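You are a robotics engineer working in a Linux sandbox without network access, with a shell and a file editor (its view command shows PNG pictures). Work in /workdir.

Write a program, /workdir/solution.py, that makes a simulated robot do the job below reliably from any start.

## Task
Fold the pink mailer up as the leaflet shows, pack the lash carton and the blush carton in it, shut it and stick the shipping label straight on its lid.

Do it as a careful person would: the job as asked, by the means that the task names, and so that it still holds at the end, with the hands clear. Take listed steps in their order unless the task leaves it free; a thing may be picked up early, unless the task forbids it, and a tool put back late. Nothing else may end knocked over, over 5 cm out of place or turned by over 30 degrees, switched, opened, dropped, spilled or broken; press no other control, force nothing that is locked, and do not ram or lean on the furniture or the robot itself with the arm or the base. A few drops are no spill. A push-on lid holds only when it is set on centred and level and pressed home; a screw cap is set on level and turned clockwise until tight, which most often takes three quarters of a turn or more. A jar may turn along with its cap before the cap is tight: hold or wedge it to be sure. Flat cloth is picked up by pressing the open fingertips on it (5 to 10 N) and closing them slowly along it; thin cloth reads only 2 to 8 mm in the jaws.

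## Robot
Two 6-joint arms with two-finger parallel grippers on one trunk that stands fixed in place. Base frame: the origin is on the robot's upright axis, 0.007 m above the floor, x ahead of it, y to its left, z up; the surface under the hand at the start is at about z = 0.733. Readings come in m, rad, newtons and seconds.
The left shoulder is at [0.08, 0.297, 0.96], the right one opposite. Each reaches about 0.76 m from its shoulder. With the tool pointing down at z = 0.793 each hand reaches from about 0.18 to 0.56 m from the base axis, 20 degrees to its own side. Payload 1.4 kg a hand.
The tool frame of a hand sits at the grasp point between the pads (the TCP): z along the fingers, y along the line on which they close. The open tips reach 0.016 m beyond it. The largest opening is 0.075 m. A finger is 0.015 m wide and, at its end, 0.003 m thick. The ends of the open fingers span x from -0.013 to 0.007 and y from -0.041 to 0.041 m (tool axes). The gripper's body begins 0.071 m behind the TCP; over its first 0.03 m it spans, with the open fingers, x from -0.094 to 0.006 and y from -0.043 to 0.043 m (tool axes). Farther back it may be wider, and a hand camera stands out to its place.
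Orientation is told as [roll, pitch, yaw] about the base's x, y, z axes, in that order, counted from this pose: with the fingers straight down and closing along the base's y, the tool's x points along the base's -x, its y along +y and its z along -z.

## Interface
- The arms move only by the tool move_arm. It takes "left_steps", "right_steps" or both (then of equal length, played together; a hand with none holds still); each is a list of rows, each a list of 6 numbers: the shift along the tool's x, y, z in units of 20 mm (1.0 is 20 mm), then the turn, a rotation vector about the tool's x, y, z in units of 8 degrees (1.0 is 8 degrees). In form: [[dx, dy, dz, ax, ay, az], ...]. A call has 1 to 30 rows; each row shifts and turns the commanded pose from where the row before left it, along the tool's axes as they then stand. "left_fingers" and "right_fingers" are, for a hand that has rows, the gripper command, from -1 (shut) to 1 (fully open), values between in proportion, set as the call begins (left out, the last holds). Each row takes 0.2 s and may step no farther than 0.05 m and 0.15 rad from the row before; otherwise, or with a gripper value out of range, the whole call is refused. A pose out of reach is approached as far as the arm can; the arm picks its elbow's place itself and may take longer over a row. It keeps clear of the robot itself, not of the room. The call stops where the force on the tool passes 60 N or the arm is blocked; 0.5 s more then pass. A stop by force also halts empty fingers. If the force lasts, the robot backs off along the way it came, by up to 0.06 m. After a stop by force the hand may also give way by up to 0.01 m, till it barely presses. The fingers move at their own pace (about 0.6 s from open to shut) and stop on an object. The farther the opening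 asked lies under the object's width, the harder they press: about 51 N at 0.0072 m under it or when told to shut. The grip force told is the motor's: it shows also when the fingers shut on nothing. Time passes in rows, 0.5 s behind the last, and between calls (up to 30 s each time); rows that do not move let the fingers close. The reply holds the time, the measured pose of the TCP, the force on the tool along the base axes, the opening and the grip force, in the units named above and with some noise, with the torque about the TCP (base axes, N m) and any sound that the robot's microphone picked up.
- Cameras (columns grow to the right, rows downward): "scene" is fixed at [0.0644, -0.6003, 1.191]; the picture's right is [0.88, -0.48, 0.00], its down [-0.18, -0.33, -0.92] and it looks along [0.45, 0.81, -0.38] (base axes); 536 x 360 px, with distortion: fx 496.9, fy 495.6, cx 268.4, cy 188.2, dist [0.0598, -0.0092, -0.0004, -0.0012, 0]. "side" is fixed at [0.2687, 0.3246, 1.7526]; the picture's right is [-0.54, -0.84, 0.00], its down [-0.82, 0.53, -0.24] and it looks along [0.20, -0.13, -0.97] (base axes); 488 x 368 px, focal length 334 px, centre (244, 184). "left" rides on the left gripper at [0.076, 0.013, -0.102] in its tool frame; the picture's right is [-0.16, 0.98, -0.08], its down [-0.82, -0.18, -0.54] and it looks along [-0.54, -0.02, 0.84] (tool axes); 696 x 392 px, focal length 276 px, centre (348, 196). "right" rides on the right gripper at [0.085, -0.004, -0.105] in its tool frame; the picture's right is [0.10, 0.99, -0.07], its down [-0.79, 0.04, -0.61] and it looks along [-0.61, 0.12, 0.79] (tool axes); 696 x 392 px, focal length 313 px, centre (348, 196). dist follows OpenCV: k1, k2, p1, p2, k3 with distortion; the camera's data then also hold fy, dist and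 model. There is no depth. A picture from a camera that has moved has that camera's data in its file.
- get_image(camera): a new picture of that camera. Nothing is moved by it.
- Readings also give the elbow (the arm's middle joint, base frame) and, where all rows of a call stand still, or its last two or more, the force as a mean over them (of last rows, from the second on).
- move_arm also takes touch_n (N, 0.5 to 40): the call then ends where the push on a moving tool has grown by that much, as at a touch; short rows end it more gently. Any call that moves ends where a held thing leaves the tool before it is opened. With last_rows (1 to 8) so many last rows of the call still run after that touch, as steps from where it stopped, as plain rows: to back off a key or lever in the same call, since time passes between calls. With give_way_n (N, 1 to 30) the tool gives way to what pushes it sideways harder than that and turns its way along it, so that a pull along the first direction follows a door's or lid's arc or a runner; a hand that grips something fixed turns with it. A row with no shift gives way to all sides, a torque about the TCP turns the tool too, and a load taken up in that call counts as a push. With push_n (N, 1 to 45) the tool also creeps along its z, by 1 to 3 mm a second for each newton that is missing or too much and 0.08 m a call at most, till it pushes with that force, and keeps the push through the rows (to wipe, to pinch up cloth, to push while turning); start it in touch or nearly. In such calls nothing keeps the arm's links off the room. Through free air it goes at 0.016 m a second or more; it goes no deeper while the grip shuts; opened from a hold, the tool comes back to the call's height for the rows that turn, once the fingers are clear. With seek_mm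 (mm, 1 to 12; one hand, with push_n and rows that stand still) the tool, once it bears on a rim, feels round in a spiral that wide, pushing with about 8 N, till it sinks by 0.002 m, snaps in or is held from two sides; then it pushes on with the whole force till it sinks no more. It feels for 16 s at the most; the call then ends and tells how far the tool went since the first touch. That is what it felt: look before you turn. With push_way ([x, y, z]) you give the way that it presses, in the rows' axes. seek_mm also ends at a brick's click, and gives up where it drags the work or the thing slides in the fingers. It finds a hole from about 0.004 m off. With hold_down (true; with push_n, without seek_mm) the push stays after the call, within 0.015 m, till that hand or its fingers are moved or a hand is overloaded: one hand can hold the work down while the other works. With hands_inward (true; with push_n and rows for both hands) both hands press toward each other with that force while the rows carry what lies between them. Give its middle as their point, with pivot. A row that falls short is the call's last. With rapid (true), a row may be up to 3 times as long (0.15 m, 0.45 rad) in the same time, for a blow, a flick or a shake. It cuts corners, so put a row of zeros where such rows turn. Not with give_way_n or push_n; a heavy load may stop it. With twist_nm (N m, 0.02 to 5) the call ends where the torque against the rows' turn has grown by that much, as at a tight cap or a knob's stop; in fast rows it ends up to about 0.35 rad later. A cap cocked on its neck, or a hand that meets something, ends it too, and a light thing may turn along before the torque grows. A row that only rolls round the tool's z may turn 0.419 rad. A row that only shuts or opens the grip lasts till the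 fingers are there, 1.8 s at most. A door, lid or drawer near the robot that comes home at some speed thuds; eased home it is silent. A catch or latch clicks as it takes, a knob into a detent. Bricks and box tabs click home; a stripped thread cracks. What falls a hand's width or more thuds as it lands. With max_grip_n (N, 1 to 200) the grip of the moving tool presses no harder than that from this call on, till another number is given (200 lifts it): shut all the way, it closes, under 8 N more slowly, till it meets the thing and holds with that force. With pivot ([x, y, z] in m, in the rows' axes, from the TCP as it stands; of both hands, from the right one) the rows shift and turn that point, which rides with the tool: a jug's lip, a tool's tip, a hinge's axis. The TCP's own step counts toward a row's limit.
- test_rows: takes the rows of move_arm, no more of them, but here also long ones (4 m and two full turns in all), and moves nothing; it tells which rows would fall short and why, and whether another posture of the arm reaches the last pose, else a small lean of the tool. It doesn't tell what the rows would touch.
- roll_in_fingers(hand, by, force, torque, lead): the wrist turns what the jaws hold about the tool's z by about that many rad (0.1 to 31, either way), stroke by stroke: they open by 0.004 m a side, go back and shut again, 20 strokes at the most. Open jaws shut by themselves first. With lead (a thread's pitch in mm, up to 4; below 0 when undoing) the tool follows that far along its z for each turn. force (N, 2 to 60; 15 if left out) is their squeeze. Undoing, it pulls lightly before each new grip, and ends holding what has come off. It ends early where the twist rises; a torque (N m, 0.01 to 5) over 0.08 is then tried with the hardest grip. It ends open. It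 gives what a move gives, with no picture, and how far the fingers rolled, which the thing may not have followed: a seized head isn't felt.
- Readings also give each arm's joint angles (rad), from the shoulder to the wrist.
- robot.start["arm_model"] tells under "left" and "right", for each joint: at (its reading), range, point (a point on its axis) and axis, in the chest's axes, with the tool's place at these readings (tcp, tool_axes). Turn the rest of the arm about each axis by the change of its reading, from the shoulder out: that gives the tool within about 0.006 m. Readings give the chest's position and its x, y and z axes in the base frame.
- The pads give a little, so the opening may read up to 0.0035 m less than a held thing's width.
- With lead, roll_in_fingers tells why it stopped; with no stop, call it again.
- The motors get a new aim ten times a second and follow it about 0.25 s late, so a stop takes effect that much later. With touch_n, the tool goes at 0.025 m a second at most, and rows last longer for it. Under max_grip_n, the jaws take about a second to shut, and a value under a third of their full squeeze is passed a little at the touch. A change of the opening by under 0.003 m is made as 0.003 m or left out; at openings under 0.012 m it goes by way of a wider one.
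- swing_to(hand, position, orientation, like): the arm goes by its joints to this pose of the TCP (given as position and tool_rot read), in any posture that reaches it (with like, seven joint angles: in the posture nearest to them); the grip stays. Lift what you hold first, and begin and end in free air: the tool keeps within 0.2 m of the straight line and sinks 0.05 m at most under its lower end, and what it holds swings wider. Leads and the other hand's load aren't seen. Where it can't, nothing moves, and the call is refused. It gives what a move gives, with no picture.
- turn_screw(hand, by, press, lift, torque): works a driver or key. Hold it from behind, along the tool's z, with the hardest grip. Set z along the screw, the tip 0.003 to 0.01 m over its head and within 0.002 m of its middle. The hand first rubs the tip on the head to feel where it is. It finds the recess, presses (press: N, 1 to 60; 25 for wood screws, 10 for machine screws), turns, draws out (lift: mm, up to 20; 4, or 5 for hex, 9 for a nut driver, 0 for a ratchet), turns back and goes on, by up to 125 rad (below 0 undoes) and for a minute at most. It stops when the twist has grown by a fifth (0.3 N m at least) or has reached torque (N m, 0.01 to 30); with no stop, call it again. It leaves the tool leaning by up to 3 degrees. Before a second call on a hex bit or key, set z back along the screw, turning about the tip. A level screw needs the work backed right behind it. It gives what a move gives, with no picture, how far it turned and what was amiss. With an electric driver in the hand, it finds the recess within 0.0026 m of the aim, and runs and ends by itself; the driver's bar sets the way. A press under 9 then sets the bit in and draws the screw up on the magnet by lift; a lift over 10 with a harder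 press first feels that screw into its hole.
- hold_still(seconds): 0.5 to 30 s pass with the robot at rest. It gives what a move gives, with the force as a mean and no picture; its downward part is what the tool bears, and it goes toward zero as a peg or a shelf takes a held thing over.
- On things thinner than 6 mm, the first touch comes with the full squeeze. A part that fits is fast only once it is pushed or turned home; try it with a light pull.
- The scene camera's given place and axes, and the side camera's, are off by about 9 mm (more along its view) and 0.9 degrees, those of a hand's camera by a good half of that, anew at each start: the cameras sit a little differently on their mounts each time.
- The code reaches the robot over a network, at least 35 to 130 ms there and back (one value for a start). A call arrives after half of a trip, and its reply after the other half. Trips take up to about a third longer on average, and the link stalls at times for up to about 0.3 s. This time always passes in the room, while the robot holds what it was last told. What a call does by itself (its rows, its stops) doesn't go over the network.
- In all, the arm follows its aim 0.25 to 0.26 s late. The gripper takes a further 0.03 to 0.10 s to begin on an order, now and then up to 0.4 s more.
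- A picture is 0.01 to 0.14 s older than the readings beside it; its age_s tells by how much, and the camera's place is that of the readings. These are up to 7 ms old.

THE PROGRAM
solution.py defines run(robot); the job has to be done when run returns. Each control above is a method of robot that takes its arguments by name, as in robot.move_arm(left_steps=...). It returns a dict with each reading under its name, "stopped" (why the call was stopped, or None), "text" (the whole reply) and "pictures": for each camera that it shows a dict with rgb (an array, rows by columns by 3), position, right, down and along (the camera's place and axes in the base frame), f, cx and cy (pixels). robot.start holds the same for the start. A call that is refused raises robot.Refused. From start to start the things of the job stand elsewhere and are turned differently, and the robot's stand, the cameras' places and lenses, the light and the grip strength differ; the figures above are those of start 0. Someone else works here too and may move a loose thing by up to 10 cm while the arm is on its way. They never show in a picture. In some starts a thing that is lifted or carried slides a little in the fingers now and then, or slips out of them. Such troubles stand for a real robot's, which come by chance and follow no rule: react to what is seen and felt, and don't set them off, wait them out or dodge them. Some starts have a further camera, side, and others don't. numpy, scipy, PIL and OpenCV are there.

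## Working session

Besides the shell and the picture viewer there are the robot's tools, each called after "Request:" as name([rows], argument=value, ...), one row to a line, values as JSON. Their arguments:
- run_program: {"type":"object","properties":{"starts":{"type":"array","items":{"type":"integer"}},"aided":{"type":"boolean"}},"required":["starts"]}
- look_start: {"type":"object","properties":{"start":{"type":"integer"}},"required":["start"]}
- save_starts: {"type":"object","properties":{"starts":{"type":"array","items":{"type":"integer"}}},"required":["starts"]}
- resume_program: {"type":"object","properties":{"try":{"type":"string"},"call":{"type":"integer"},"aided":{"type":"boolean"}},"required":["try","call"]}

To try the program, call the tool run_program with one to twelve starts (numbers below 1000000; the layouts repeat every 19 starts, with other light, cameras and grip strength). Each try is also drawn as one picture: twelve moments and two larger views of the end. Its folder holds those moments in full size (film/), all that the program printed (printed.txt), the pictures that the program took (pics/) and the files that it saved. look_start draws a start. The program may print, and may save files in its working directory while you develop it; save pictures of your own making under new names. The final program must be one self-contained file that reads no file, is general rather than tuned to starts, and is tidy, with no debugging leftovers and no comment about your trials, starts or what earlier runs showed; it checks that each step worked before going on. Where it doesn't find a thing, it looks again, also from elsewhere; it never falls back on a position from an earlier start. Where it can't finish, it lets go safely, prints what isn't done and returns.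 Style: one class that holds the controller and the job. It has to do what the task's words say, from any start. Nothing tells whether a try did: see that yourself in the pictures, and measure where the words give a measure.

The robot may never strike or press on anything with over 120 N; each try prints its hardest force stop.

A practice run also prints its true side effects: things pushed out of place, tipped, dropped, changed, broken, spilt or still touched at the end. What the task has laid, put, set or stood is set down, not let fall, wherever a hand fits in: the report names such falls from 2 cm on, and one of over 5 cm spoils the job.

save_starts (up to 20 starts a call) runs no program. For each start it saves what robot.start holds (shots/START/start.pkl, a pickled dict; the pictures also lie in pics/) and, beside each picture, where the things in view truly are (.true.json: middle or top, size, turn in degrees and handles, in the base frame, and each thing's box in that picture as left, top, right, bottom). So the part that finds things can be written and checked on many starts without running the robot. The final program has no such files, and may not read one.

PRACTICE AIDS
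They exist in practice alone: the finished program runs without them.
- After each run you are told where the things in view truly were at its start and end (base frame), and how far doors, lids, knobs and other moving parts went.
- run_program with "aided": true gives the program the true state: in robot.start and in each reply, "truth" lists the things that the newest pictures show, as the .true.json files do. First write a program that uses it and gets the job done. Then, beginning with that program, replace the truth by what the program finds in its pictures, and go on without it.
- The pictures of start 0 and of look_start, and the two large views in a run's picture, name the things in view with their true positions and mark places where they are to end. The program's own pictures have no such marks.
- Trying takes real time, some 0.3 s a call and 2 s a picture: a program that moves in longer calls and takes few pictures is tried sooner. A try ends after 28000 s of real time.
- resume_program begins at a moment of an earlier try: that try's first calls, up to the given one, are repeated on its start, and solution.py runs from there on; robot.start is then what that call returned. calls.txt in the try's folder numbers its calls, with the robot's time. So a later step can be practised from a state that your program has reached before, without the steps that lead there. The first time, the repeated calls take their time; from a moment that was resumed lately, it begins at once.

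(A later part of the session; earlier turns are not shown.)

```bash
cd /workdir && python3 - <<'EOF'
s=open('src/e_fold.py').read()
s=s[:s.index('    def start_wall')]
s=s.replace('''    def hold_floor(self, hand, x, y, force=28):
        point = lambda z, push=0: self.near(hand, (x, y, z), slant(38, 5), slant(90, -105), (0, 0, -push))
        self.move(fingers={hand: 0}, **{hand: [point(110), point(8), point(4), point(4, force)]})
''','''    def hold_floor(self, hand, x, y, along, camera, force=26):
        point = lambda z, push=0: self.near(hand, (x, y, z), along, camera, (0, 0, -push))
        self.move(fingers={hand: 0}, **{hand: [point(100), point(8), point(4), point(4, force)]})

    def stand_by(self, hand):
        return self.near(hand, (-230, -70, 160), slant(15, 20), slant(90, -110))
''')
s+='''    def start_back(self):
        """Starts the back wall's crease by pulling the wall up by its left ear."""
        if not self.prise("left", -95, 90, 52, 48):
            raise RuntimeError("no ear")
        status(self, "ear", "left")
        for angle, pull in ((15, 3), (32, 3), (50, 3), (25, 0)):
            self.move(left=[self.round_side("left", (-95, 1), 90, 35, 42, 48, -pull, pull, on=folded({"back": angle})["back"])])
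            status(self, angle, "left")
            if angle == 50: snap(self, "f")
        self.let_go("left", (-40, -10, 25), 30)

    def by_wall(self, hand, wall, angle, place, push=(0, 0, 0), pad=0, along=None, on=BASE):
        """A path point at which the jaws lie on both faces of the front or back wall's row of panels."""
        frame = folded({wall: angle})[wall]
        inward = -frame[:3, 1] * PANELS[wall][1][1]
        along = 0.62 * inward + [0.79, 0, 0] if along is None else along
        camera = np.cross(frame[:3, 2], along)
        return self.near(hand, carry(frame, (*place, CARD / 2)), along, camera * np.sign(camera @ inward), push,
                         pad * frame[:3, 2], on)

    def fold_over(self, hand, wall, place, angles, inward, down):
        way = -PANELS[wall][1][1]
        for a in angles:
            self.move(**{hand: [self.by_wall(hand, wall, a, place, (0, way * inward * np.sin(a * DEG), -down))]})
            status(self, a, hand)
        snap(self, "f")
        self.note(self.robot.hold_still(seconds=5))
        self.move(**{hand: [self.by_wall(hand, wall, a, place, (0, 0, -down * (a - 70) / 70)) for a in (130, 115, 100, 85)]})
        status(self, "back", hand)

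    def crease_back(self):
        """Raises the back wall and the lid by the left wing and folds them right over."""
        def point(angle, place=(-108, 178), lift=0, pad=28):
            push = lift * np.array([0, -np.sin(angle * DEG), np.cos(angle * DEG)])
            return self.by_wall("left", "back", angle, place, push, pad, slant(52, 38 * np.cos(angle * DEG)))
        self.move(fingers={"left": 56}, left=[point(25, (-175, 130)), point(6, (-165, 140)), point(6)])
        status(self, "under", "left"); snap(self, "bl")
        for a in (30, 50, 70):
            self.move(left=[point(a - 10, lift=2), point(a, lift=2.5)])
            status(self, a, "left")
        self.move(left=[point(90, lift=2, pad=0)]); snap(self, "f")
        self.grip("left"); status(self, "grip", "left")
        self.move(left=[self.by_wall("left", "back", 90, (-108, 178), (0, -2, -6))])
        self.let_go("right", (-100, -30, 100))
        self.move(right=[self.stand_by("right")])
        self.fold_over("left", "back", (-108, 178), (100, 115, 130, 144), 1.5, 6)

    def crease_front(self):
        """The left hand tips the blank back; the right takes the front wall and folds it right over."""
        tipped = lambda angle: folded({"back": -angle})["back"]
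        self.move(left=[self.by_wall("left", "back", a, (-108, 178), (0, 0, -2)) for a in (70, 58, 45)])
        status(self, "tipped", "left")
        grasp = (-112, -97)
        self.move(fingers={"right": 60}, right=[self.by_wall("right", "front", 5, place, on=tipped(32)) for place in ((-165, -140), grasp)])
        status(self, "at", "right"); snap(self, "f")
        self.grip("right"); status(self, "grip", "right")
        self.let_go("left", (-70, 0, 30), 50)
        self.move(left=[self.stand_by("left")])
        for a, t in ((25, 22), (45, 10), (60, 0)):
            self.move(right=[self.by_wall("right", "front", a, grasp, (0, 0, -4), on=tipped(t))]); status(self, a, "right")
        self.fold_over("right", "front", grasp, (80, 100, 115, 130, 146), 0, 6)
        self.let_go("right", (-60, 0, 50), 40)

'''
open('src/e_fold.py','w').write(s)
EOF
cat > dev/e10.py <<'EOF'
def relocate(j):
    j.look('scene'); status(j,'seen'); j.box=j.gauge@true_box(j.robot.T); j.box[2,3]=j.table
def steps(j):
    def back0():
        j.move(left=[j.stand_by('left')]); j.hold_floor('right',10,-12,slant(35,45),slant(90,-135)); status(j,'hold','right'); j.start_back()
    yield 'back0',back0
    yield 'back',j.crease_back
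    yield 'front',j.crease_front
EOF
./build.sh dev/e10.py dev/chain.py && python3 rep.py x=410 y=37 yaw=-85
```

```text
[2 5.8] hold r[ -9 -11 6] F[ 1 -0 28] w0.0 box[-0 0 -0] -0 | R.tip>floor:14
[4 10.4] V l[-113 90 47] F[-7 -1 4] w30.3 box[ 0 -0 -0] -0 lbe=52 | R.tip>floor:14 L.tip>table:5 L.tip>left_back_ear:7
[5 12.5] free l[-150 88 15] F[ 1 -3 1] w30.0 box[ 0 -0 -0] -0 lbe=22 | R.tip>floor:14 L.tip>left_back_ear:7
[6 13.8] under l[-119 90 27] F[-1 2 0] w30.0 box[ 0 -0 -0] -0 lbe=30 | R.tip>floor:14 L.tip>left_back_ear:1
[7 14.7] ear l[-121 93 25] F[-0 1 -1] w1.8 box[-0 2 -0] -0 lbe=42 | R.tip>floor:37 L.tip>left_back_ear:55
[8 15.8] 15 l[-120 82 32] F[ 1 2 -4] w2.2 box[ 2 -3 -0] -0 bw=12 lbe=42 | R.tip>floor:79 L.tip>left_back_ear:60
[9 16.9] 32 l[-118 68 39] F[ 1 3 -4] w2.2 box[ 4 -7 -0] 0 bw=28 lbe=41 | R.tip>floor:34 L.tip>left_back_ear:51
[10 18.0] 50 l[-118 54 43] F[ 0 2 -2] w2.3 box[ 6 -8 -0] 0 bw=46 lbe=40 | R.tip>floor:29 L.tip>left_back_ear:63
[11 19.3] 25 l[-118 71 37] F[ 1 -3 0] w2.3 box[ 6 -7 -0] 0 bw=23 lbe=41 | R.tip>floor:15 L.tip>left_back_ear:33
[13 20.4] seen | R.tip>floor:14 L.tip>left_back_ear:1
[14 22.9] under l[-101 184 31] F[-3 -4 1] w56.1 box[ 1 0 -0] -0 bw=16 lbe=22 | R.tip>floor:14 L.fing>left_wing:2
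[15 24.6] 30 l[-94 147 66] F[-2 1 -4] w56.2 box[ 1 0 -0] -0 bw=35 lbe=22 llw=8 l=3 | R.tip>floor:14 L.fing>left_wing:3
[16 26.3] 50 l[-108 114 89] F[-4 3 -4] w56.3 box[ 3 1 -0] -2 bw=46 lbe=22 llw=12 l=5 | R.tip>floor:16 L.fing>left_wing:3 L.tip>left_wing:5
[17 27.6] 70 l[-107 68 108] F[-2 4 -3] w56.2 box[ 3 1 -0] -2 bw=57 lbe=22 llw=44 l=4 | R.tip>floor:14 L.tip>left_wing:5
[19 29.6] grip l[-128 61 108] F[-4 3 -3] w3.8 box[ 3 1 -0] -2 bw=78 lbe=22 llw=27 | R.tip>floor:14 L.tip>left_wing:52
[23 35.4] 100 l[-118 19 96] F[-1 3 0] w0.0 box[ 28 -25 35] -10 tilt37 bw=37 lbe=22 llw=18 | R.tip>floor:12 L.tip>left_wing:53
[24 36.5] 115 l[-118 -14 86] F[-1 3 -0] w0.0 box[ 28 -25 35] -10 tilt37 bw=37 lbe=22 llw=18 | 
[25 37.6] 130 l[-117 -40 72] F[-2 1 4] w0.0 box[ 28 -25 35] -10 tilt37 bw=37 lbe=22 llw=18 | 
^^^^^^^^^^^^^^^^^^^^^^^^^^^^^^^^^^^^^^^^^^^^^^^^^^^^^^^
  File "/workdir/solution.py", line 368, in move
    stops[hand] += [self.command(hand, between(start, tip, i / count), load + (push - load) * i / count)
                    ~~~~~~~~~~~~^^^^^^^^^^^^^^^^^^^^^^^^^^^^^^^^^^^^^^^^^^^^^^^^^^^^^^^^^^^^^^^^^^^^^^^^
  File "/workdir/solution.py", line 351, in command
    raise RuntimeError(f"the {hand} hand can't reach {tip[:3, 3].round()}")
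RuntimeError: the left hand can't reach [352. 134. 812.]

took 5 s
```

View /workdir/v/rep.png

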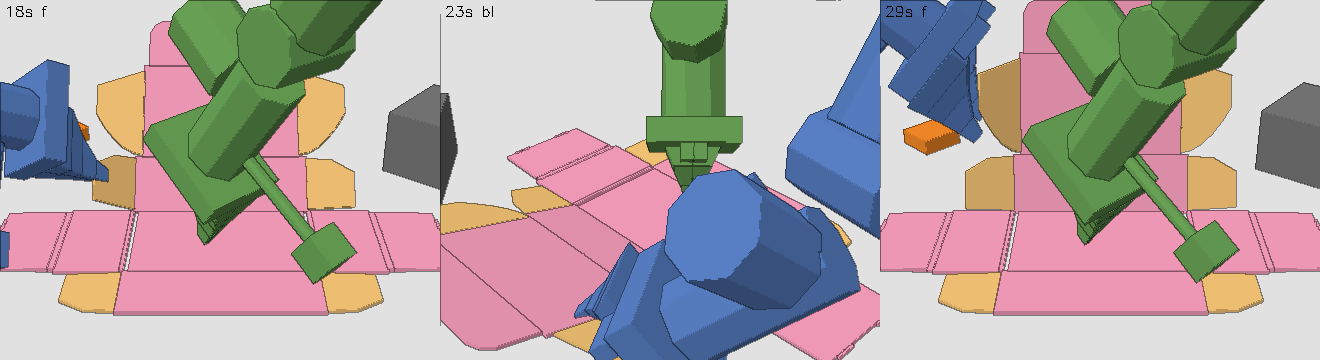

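```bash
cd /workdir && ls && wc -l src/*.py dev/*.py *.py
```

```text
__pycache__
build.sh
des.py
dev
dry.py
geo.py
kin_t.py
last.sh
lib.py
mont.py
pics
rep.py
runs
shots
solution.py
src
st
start0
t1.py
t10.py
t2.py
t3.py
t4.py
t5.py
t6.py
t7.py
t8.py
t9.py
tab.py
v
   287 src/a_head.py
   121 src/b_core.py
   147 src/c_calib.py
   118 src/e_fold.py
    58 dev/base0.py
     6 dev/chain.py
    83 dev/devlib.py
    15 dev/e1.py
     8 dev/e10.py
    20 dev/e2.py
    37 dev/e3.py
    29 dev/e4.py
    27 dev/e5.py
    17 dev/e6.py
    23 dev/e7.py
    27 dev/e8.py
    19 dev/e9.py
    29 dev/kin.py
     1 dev/none.py
    57 dev/vis0.py
    29 des.py
    24 dry.py
    19 geo.py
    22 kin_t.py
   756 lib.py
    17 mont.py
   150 rep.py
   770 solution.py
    32 t1.py
    22 t10.py
    27 t2.py
    24 t3.py
    22 t4.py
    20 t5.py
    11 t6.py
    36 t7.py
    12 t8.py
    10 t9.py
    16 tab.py
  3148 total
```

```bash
cd /workdir && cat src/a_head.py src/b_core.py
```

```text
"""Folds a roll-end mailer with two arms, packs two cartons in it, shuts it and labels it.

Lengths are in mm, forces in N and angles in rad unless a name or comment says degrees.
A pose is a 4x4 matrix. The mailer's frame lies on the table under the middle of its floor,
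with x toward a side wall, y toward the lid and z up.
"""
import cv2
import numpy as np
from scipy import ndimage
from scipy.optimize import least_squares
from scipy.spatial.transform import Rotation

DEG = np.pi / 180
SIDE = {"left": 1, "right": -1}
OTHER = {"left": "right", "right": "left"}

# The arm: each joint's axis, the link behind it, its range and its stiffness in N mm / rad.
AXES = (2, 1, 1, 1, 0, 2)
LINKS = np.array([[20, 0, 0], [0, 0, 264], [245, 0, 60], [0, 0, -74], [0, 0, 0], [-44, 0, -166.3]])
LOW = np.array([-2.58, -1.536, -1.536, -3.107, -1.536, -2.059])
HIGH = np.array([2.58, 2.059, 1.483, -0.035, 1.536, 2.059])
STIFFNESS = np.array([80, 80, 80, 28, 11, 10.5]) * 1e3
DOWN = np.diag([-1.0, 1.0, -1.0])
TIP = np.array([0.0, 0.0, 16.0])
BASE = np.eye(4)

# The arm's shape as rows of balls: the frame that carries a row, its first and last ball (x, y, z, radius), its count.
SHAPE = [(frame, np.linspace(first, last, count)) for frame, first, last, count in (
    (6, (0, 0, 10, 6), (-8, 0, -50, 16), 5), (6, (-12, 0, -4, 6), (-79, 0, -55, 10), 5),
    (6, (-85, -35, -67, 11), (-85, 35, -67, 11), 4), (6, (-5, -35, -67, 11), (-5, 35, -67, 11), 4),
    (6, (-45, -33, -67, 13), (-45, 33, -67, 13), 3), (6, (-44, 0, -100, 30), (-44, 0, -166, 33), 4),
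    (6, (92, 0, -115, 20), (92, 0, -115, 20), 1), (6, (65, 0, -112, 8), (0, 0, -108, 8), 4),
    (3, (20, 0, -74, 34), (64, 0, -74, 36), 3), (3, (0, -20, 0, 33), (0, 20, 0, 33), 2),
    (2, (0, 0, 40, 45), (205, 0, 60, 35), 6))]

# Poses of the left hand for calibrating on the blank: x, y, height over the table, roll, pitch, yaw.
SURVEY = ((280, 170, 200, 0, 6, -20), (330, 200, 130, -30, 0, -10), (400, 230, 140, 0, -20, -80),
          (470, 230, 130, 15, 15, -105), (370, 230, 160, -5, 5, -65), (400, 150, 140, -20, -25, 10),
          (300, 160, 130, -10, 18, 25))

# The mailer's die cut.
CARD = 2.7
HALF_OUTLINE = np.array([
    (12, -119.5), (95, -119.5), (95, -117.5), (123, -115.5), (147, -101.5), (147, -62.5), (144, -58),
    (161.3, -58), (161.3, -53.6), (168, -53.6), (229, -51.3), (229, -40), (231.5, -38), (231.5, -20),
    (229, -18), (229, 18), (231.5, 20), (231.5, 38), (229, 40), (229, 51.3), (168, 53.6), (161.3, 53.6),
    (161.3, 58), (144, 58), (147, 62.5), (147, 101.5), (123, 115.5), (95, 117.5), (91, 119.4), (87.2, 122),
    (98, 124.5), (110, 131.5), (121, 142.5), (131, 155), (140.3, 170), (140.3, 205), (87.2, 222.5),
    (87.2, 229.2), (82, 229.2), (82, 266), (80.5, 273.7), (76.1, 280.1), (69.7, 284.5), (62, 286)])
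OUTLINE = np.r_[HALF_OUTLINE, HALF_OUTLINE[::-1] * [-1, 1], [(-9, -113), (-4, -109), (4, -109), (9, -113)]]

# Its panels: the one it hangs on, the way from there, how far out its crease lies, and its corners on the blank.
PANELS = {
    "floor": (None, (0, 0), 0, [(-98.2, -56.5), (98.2, -56.5), (98.2, 56.5), (-98.2, 56.5)]),
    "front": ("floor", (0, -1), 56.5, [(95, -56.5), (-95, -56.5), (-95, -119.4), (95, -119.4)]),
    "back": ("floor", (0, 1), 56.5, [(-95, 56.5), (95, 56.5), (95, 119.4), (-95, 119.4)]),
    "lid": ("back", (0, 1), 119.4, [(-87.2, 119.4), (87.2, 119.4), (87.2, 229.2), (-87.2, 229.2)]),
    "tuck": ("lid", (0, 1), 229.2, [(-82, 229.2), (82, 229.2), (82, 270), (76, 281), (66, 286),
                                    (-66, 286), (-76, 281), (-82, 270)]),
    **{f"{side} {name}": (parent.format(side), (-sign, 0), crease, [(-sign * x, y) for x, y in corners])
       for side, sign in SIDE.items() for name, parent, crease, corners in (
           ("front ear", "front", 95, [(95, -59.5), (95, -117.5), (123, -115.5), (147, -101.5), (147, -62.5)]),
           ("back ear", "back", 95, [(95, 59.5), (95, 117.5), (123, 115.5), (147, 101.5), (147, 62.5)]),
           ("outer", "floor", 98.2, [(98.2, -58), (98.2, 58), (161.3, 58), (161.3, -58)]),
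           ("top", "{} outer", 161.3, [(161.3, -53.6), (161.3, 53.6), (168, 53.6), (168, -53.6)]),
           ("inner", "{} top", 168, [(168, -53.6), (168, 53.6), (229, 51.3), (229, -51.3)]),
           ("wing", "lid", 87.2, [(87.2, 222.5), (87.2, 122), (98, 124.5), (110, 131.5), (121, 142.5),
                                  (131, 155), (140.3, 170), (140.3, 205)]))}}


def turn(axis, angle):
    """Rotation matrix about the x, y or z axis (0, 1, 2)."""
    c, s = np.cos(angle), np.sin(angle)
    i, j = (axis + 1) % 3, (axis + 2) % 3
    rot = np.eye(3)
    rot[i, i], rot[i, j], rot[j, i], rot[j, j] = c, -s, s, c
    return rot


def from_rotvec(vec):
    return cv2.Rodrigues(np.array(vec, float))[0]


def to_rotvec(rot):
    return Rotation.from_matrix(rot).as_rotvec()


def pose(place=(0, 0, 0), rot=None):
    out = np.eye(4)
    out[:3, 3] = place
    if rot is not None:
        out[:3, :3] = rot
    return out


def nudge(six):
    """The small pose given by a shift and a rotation vector."""
    return pose(six[:3], from_rotvec(six[3:]))


def level_pose(x, y, z, yaw):
    return pose((x, y, z), turn(2, yaw))


def yaw_of(frame):
    return np.arctan2(frame[1, 0], frame[0, 0])


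def invert(frame):
    return pose(-frame[:3, :3].T @ frame[:3, 3], frame[:3, :3].T)


def carry(frame, points):
    return np.asarray(points, float) @ frame[:3, :3].T + frame[:3, 3]


def between(a, b, share):
    spin = to_rotvec(a[:3, :3].T @ b[:3, :3])
    return pose(a[:3, 3] + share * (b[:3, 3] - a[:3, 3]), a[:3, :3] @ from_rotvec(share * spin))


def unit(vec):
    vec = np.asarray(vec, float)
    return vec / (np.linalg.norm(vec, axis=-1, keepdims=True) + 1e-12)


def wrap(angle, period=2 * np.pi):
    return (angle + period / 2) % period - period / 2


def hand_rot(roll, pitch, yaw):
    """A hand's orientation from angles in degrees, counted from fingers down and closing along y."""
    return turn(2, yaw * DEG) @ turn(1, pitch * DEG) @ turn(0, roll * DEG) @ DOWN


def slant(lean, heading):
    """The direction that leans from straight down toward a heading, both in degrees."""
    return turn(2, heading * DEG) @ [np.sin(lean * DEG), 0, -np.cos(lean * DEG)]


def aimed(along, camera):
    """A hand's orientation from the way its fingers point and the side on which its camera stands."""
    along = unit(along)
    closing = unit(np.cross(along, camera))
    return np.array([np.cross(closing, along), closing, along]).T


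def spot(frame, place, rot, push=(0, 0, 0)):
    """A point of a path, given in a frame: the fingertips' pose and the force with which they push."""
    return frame @ pose(place, rot), frame[:3, :3] @ np.asarray(push, float)


def folded(angles):
    """For each panel, the pose that takes it from the flat blank to where the creases' angles (degrees) put it."""
    frames = {"floor": BASE}
    for name, (parent, way, crease, _) in PANELS.items():
        if parent:
            rot = from_rotvec(np.array([way[1], -way[0], 0]) * angles.get(name, 0) * DEG)
            hinge = np.array([way[0] * crease, way[1] * crease, CARD / 2])
            frames[name] = frames[parent] @ pose(hinge - rot @ hinge, rot)
    return frames


def arm_frames(hand, joints):
    """The frames at the six joints, each turned by its joint, and then the tool's."""
    place, rot, frames = np.array([60.0, 300 * SIDE[hand], 960]), np.eye(3), []
    for axis, angle, link in zip(AXES, joints, LINKS):
        rot = rot @ turn(axis, angle)
        frames.append(pose(place, rot))
        place = place + rot @ link
    return frames + [pose(place, rot @ DOWN)]


def arm_joints(hand, tool):
    """The joint angles for a tool pose, and how far they are from their limits (below 0: out of reach)."""
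    rot = tool[:3, :3] @ DOWN
    wrist = tool[:3, 3] - rot @ LINKS[5] - [60, 300 * SIDE[hand], 960]
    yaw = np.arctan2(wrist[1], wrist[0])
    rest = turn(2, -yaw) @ rot
    pitch = np.arctan2(rest[0, 2], rest[2, 2])
    out, up = np.hypot(wrist[0], wrist[1]) - 20 + 74 * np.sin(pitch), wrist[2] + 74 * np.cos(pitch)
    span, upper, fore = np.hypot(out, up), 264, np.hypot(245, 60)
    shoulder = np.arctan2(out, up) - np.arccos(np.clip((upper**2 + span**2 - fore**2) / (2 * upper * span), -1, 1))
    elbow = np.arccos(np.clip((span**2 - upper**2 - fore**2) / (2 * upper * fore), -1, 1)) - np.arctan2(245, 60)
    joints = np.array([yaw, shoulder, elbow, pitch - shoulder - elbow,
                       -np.arcsin(np.clip(rest[1, 2], -1, 1)), np.arctan2(rest[1, 0], rest[1, 1])])
    return joints, min((joints - LOW).min(), (HIGH - joints).min(), (upper + fore - span) / 100)


def arm_balls(frames):
    """Balls (x, y, z, radius) that fill the hand and the forearm."""
    return np.concatenate([np.c_[carry(frames[index], row[:, :3]), row[:, 3]] for index, row in SHAPE])


def ball_gap(some, others):
    return (np.linalg.norm(some[:, None, :3] - others[:, :3], axis=2) - some[:, None, 3] - others[:, 3]).min()


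def block_gap(balls, frame, half):
    """How far the nearest of the balls is from a block, given by its middle's frame and half its size."""
    beyond = np.abs(carry(invert(frame), balls[:, :3])) - half
    return (np.linalg.norm(np.maximum(beyond, 0), axis=1) + np.minimum(beyond.max(1), 0) - balls[:, 3]).min()


def body_gap(frames):
    """How far the hand is from where the robot's own guard stops it in front of the shoulders."""
    guard = np.c_[carry(frames[6], [(-32, 0, -67), (82, 0, -120), (-44, 0, -185)]), [93, 45, 45]]
    upper_arm = np.c_[np.linspace(frames[0][:3, 3] - [0, 0, 60], frames[2][:3, 3], 8), np.full(8, 30)]
    return min(block_gap(guard, pose((0, 0, 829)), (138, 440, 21)), ball_gap(guard[:2], upper_arm))


def joint_torques(frames, point, force):
    """The torque about each joint of a force that acts at a point of the hand."""
    places = np.array([f[:3, 3] for f in frames[:6]])
    axes = np.array([f[:3, axis] for f, axis in zip(frames, AXES)])
    return np.cross(axes, point - places) @ force


def true_tool(hand, joints, errors):
    """The tool's pose, given the joints' zero errors (6), the give of elbow and wrist (3) and a shift (3)."""
    frames = arm_frames(hand, joints)
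    sag = joint_torques(frames, carry(frames[6], (-44, 0, -105)), np.array([0, 0, -0.011]))
    tool = arm_frames(hand, joints + errors[:6] + np.r_[0, 0, errors[6:9] * (sag[2:5] - [2.5, 0, 0]), 0])[6]
    tool[:3, 3] += errors[9:12]
    return tool


def camera_pose(picture):
    u, _, v = np.linalg.svd(np.array([picture["right"], picture["down"], picture["along"]]).T)
    return pose(1000 * np.asarray(picture["position"]), u @ v)


def project(view, points, eye=None):
    """Pixels (column, row) and depths of points in a view."""
    local = carry(invert(view["eye"] if eye is None else eye), points)
    depth = np.maximum(local[..., 2], 1)
    u, v = local[..., 0] / depth, local[..., 1] / depth
    if view.get("dist") is not None:
        k1, k2, p1, p2, k3 = view["dist"]
        r = np.minimum(u * u + v * v, 1)
        gain = 1 + r * (k1 + r * (k2 + r * k3))
        u, v = u * gain + 2 * p1 * u * v + p2 * (r + 2 * u * u), v * gain + p1 * (r + 2 * v * v) + 2 * p2 * u * v
    pixels = np.stack([view["f"] * u + view["cx"] - 0.5, view.get("fy", view["f"]) * v + view["cy"] - 0.5], -1)
    return pixels, local[..., 2]


def in_view(view, pixels, depth, border=3):
    rows, cols = view["rgb"].shape[:2]
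    return (depth > 15) & (pixels >= border).all(-1) & (pixels < [cols - 1 - border, rows - 1 - border]).all(-1)


def sample(image, pixels):
    """Interpolated values of an image at a 2-d array of pixels."""
    pixels = np.clip(pixels, -1e4, 1e4).astype(np.float32)
    return cv2.remap(image, pixels[..., 0], pixels[..., 1], cv2.INTER_LINEAR, borderMode=cv2.BORDER_REPLICATE)


def along_edges(corners, step, shortest=8):
    """Points spread along a closed polygon's longer edges, and the edges' directions there."""
    points, ways = [], []
    for a, b in zip(corners, np.roll(corners, -1, 0)):
        length = np.linalg.norm(b - a)
        if length >= shortest:
            count = max(1, int(length / step))
            points += [a + (b - a) * (i + 0.5) / count for i in range(count)]
            ways += [(b - a) / length] * count
    return np.array(points), np.array(ways)


def log_pink(rgb):
    """How pink each pixel is; neither brightness nor a colour cast changes the differences."""
    return np.log(cv2.GaussianBlur(rgb.astype(np.float32), (0, 0), 0.7) + 12) @ np.float32([1, -2, 1])


def strongest_step(image, usable, pixels, normals, reach):
    """Where the image falls most steeply along each normal: offsets in pixels and heights of the steps."""
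    offsets = np.arange(-reach - 3, reach + 3.01, 0.5)
    lines = pixels[:, None] + offsets[None, :, None] * normals[:, None]
    values, good = sample(image, lines), sample(usable.astype(np.float32), lines) > 0.5
    fall = 0.65 * (values[:, 4:-8] - values[:, 8:-4] + values[:, 5:-7] - values[:, 7:-5])
    index = np.arange(len(fall))
    best = (fall * (good[:, 12:] & good[:, :-12])).argmax(1).clip(1, fall.shape[1] - 2)
    before, peak, after = (fall[index, best + i] for i in (-1, 0, 1))
    fine = ((before - after) / (before + after - 2 * peak - 1e-9) / 4).clip(-0.5, 0.5)
    return offsets[6:-6][best] + fine, peak * (good[index, best] & good[index, best + 12])


class MailerJob:
    """The controller of both arms and the job that they do."""

    def __init__(self, robot):
        self.robot = robot
        self.reading = robot.start
        self.aim = {hand: self.read_tool(hand) for hand in SIDE}
        self.errors = {hand: np.zeros(12) for hand in SIDE}
        self.trim = {hand: np.zeros(6) for hand in SIDE}
        self.goal = {hand: (self.aim[hand] @ pose(TIP), np.zeros(3)) for hand in SIDE}
        pictures = robot.start["pictures"]
        self.mount = {hand: invert(self.aim[hand]) @ camera_pose(pictures[hand]) for hand in SIDE}
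        self.fixed_eye = {name: camera_pose(pictures[name]) for name in pictures if name not in SIDE}
        self.table = 740.0
        self.box = None
        self.heard = []

    # ---------------------------------------------------------------- readings

    def read_tool(self, hand):
        rot = Rotation.from_euler("xyz", self.reading[hand + "_tool_rot"]).as_matrix() @ DOWN
        return pose(1000 * np.asarray(self.reading[hand + "_position"]), rot)

    def read_joints(self, hand):
        return arm_joints(hand, self.read_tool(hand))[0]

    def tool(self, hand):
        return true_tool(hand, self.read_joints(hand), self.errors[hand])

    def tip(self, hand):
        """The pose of the point midway between the fingertips."""
        return self.tool(hand) @ pose(TIP)

    def opening(self, hand):
        return 1000 * self.reading[hand + "_gripper_width"]

    def force(self, hand):
        return np.asarray(self.reading[hand + "_wrist_force"], float)

    def look(self, camera):
        view = dict(self.robot.get_image(camera=camera)["pictures"][camera], name=camera)
        if camera in SIDE:
            view.update(joints=self.read_joints(camera), eye=self.tool(camera) @ self.mount[camera])
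        else:
            view.update(eye=self.fixed_eye[camera])
        return view

    # ---------------------------------------------------------------- motion

    def motor_joints(self, hand, tip):
        """The joint readings at which the fingertips truly have this pose."""
        wanted = tip @ pose(-TIP)
        target = arm_joints(hand, wanted)[0]
        joints = target
        for _ in range(2):
            joints = joints + target - arm_joints(hand, true_tool(hand, joints, self.errors[hand]))[0]
        return joints

    def command(self, hand, tip, push):
        """The tool pose to ask for, so that the soft arm has its fingertips at tip while they push with push."""
        joints = self.motor_joints(hand, tip)
        joints = joints + self.trim[hand] + joint_torques(arm_frames(hand, joints), tip[:3, 3], push) / STIFFNESS
        if arm_joints(hand, tip @ pose(-TIP))[1] < -0.05:
            raise RuntimeError(f"the {hand} hand can't reach {tip[:3, 3].round()}")
        return arm_frames(hand, np.clip(joints, LOW + 0.04, HIGH - 0.04))[6]

    def move(self, fingers=None, speed=150, squeeze=None, **paths):
        """Takes the hands together through lists of (fingertip pose, push), at most at speed in mm/s."""
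        stops = {hand: [] for hand in paths}
        for index in range(max(map(len, paths.values()))):
            goals = {hand: path[min(index, len(path) - 1)] for hand, path in paths.items()}
            count = 1
            for hand, (tip, push) in goals.items():
                step = invert(self.goal[hand][0]) @ tip
                count = max(count, np.linalg.norm(step[:3, 3]) / (0.2 * speed),
                            np.linalg.norm(to_rotvec(step[:3, :3])) / 0.125,
                            np.linalg.norm(push - self.goal[hand][1]) / 6)
            count = int(np.ceil(count))
            for hand, (tip, push) in goals.items():
                start, load = self.goal[hand]
                stops[hand] += [self.command(hand, between(start, tip, i / count), load + (push - load) * i / count)
                                for i in range(1, count + 1)]
                self.goal[hand] = (tip, np.asarray(push, float))
        options = {hand + "_fingers": width / 37.5 - 1 for hand, width in (fingers or {}).items()}
        self.send(stops, options if squeeze is None else dict(options, max_grip_n=squeeze))

    def send(self, stops, options):
        """Turns commanded tool poses into rows and plays them."""
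        rows = {hand: [] for hand in stops}
        for aims in zip(*stops.values()):
            steps = [invert(self.aim[hand]) @ aim for hand, aim in zip(stops, aims)]
            count = int(max(max(np.linalg.norm(s[:3, 3]) / 48, np.linalg.norm(to_rotvec(s[:3, :3])) / 0.147)
                            for s in steps)) + 1
            for hand, aim, step in zip(stops, aims, steps):
                spin = to_rotvec(step[:3, :3]) / count
                rows[hand] += [np.r_[from_rotvec(-i * spin) @ step[:3, 3] / count / 20, spin / (8 * DEG)].tolist()
                               for i in range(count)]
                self.aim[hand] = aim
        for first in range(0, len(rows[hand]), 30):
            self.note(self.robot.move_arm(**{h + "_steps": r[first:first + 30] for h, r in rows.items()}, **options))
            if self.reading["stopped"] or "out of reach" in self.reading["text"]:
                for hand in stops:
                    self.aim[hand], self.goal[hand] = self.read_tool(hand), (self.tip(hand), np.zeros(3))
                    self.trim[hand] = np.zeros(6)
                raise RuntimeError(f"a move fell short ({self.reading['stopped'] or 'out of reach'})")

    def note(self, reply):
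        self.reading = reply
        self.heard += [line for line in reply["text"].splitlines() if "click" in line or "thud" in line]

    def settle(self, *hands, within=1.0):
        """In free air, corrects the commands for what friction and weight keep the hands from their goals."""
        for _ in range(3):
            off = [h for h in hands if np.linalg.norm(self.tip(h)[:3, 3] - self.goal[h][0][:3, 3]) > within]
            if not off:
                break
            for hand in off:
                miss = self.motor_joints(hand, self.goal[hand][0]) - self.read_joints(hand)
                self.trim[hand] = np.clip(self.trim[hand] + 0.8 * miss, -0.04, 0.04)
            self.move(**{hand: [self.goal[hand]] for hand in off})
```

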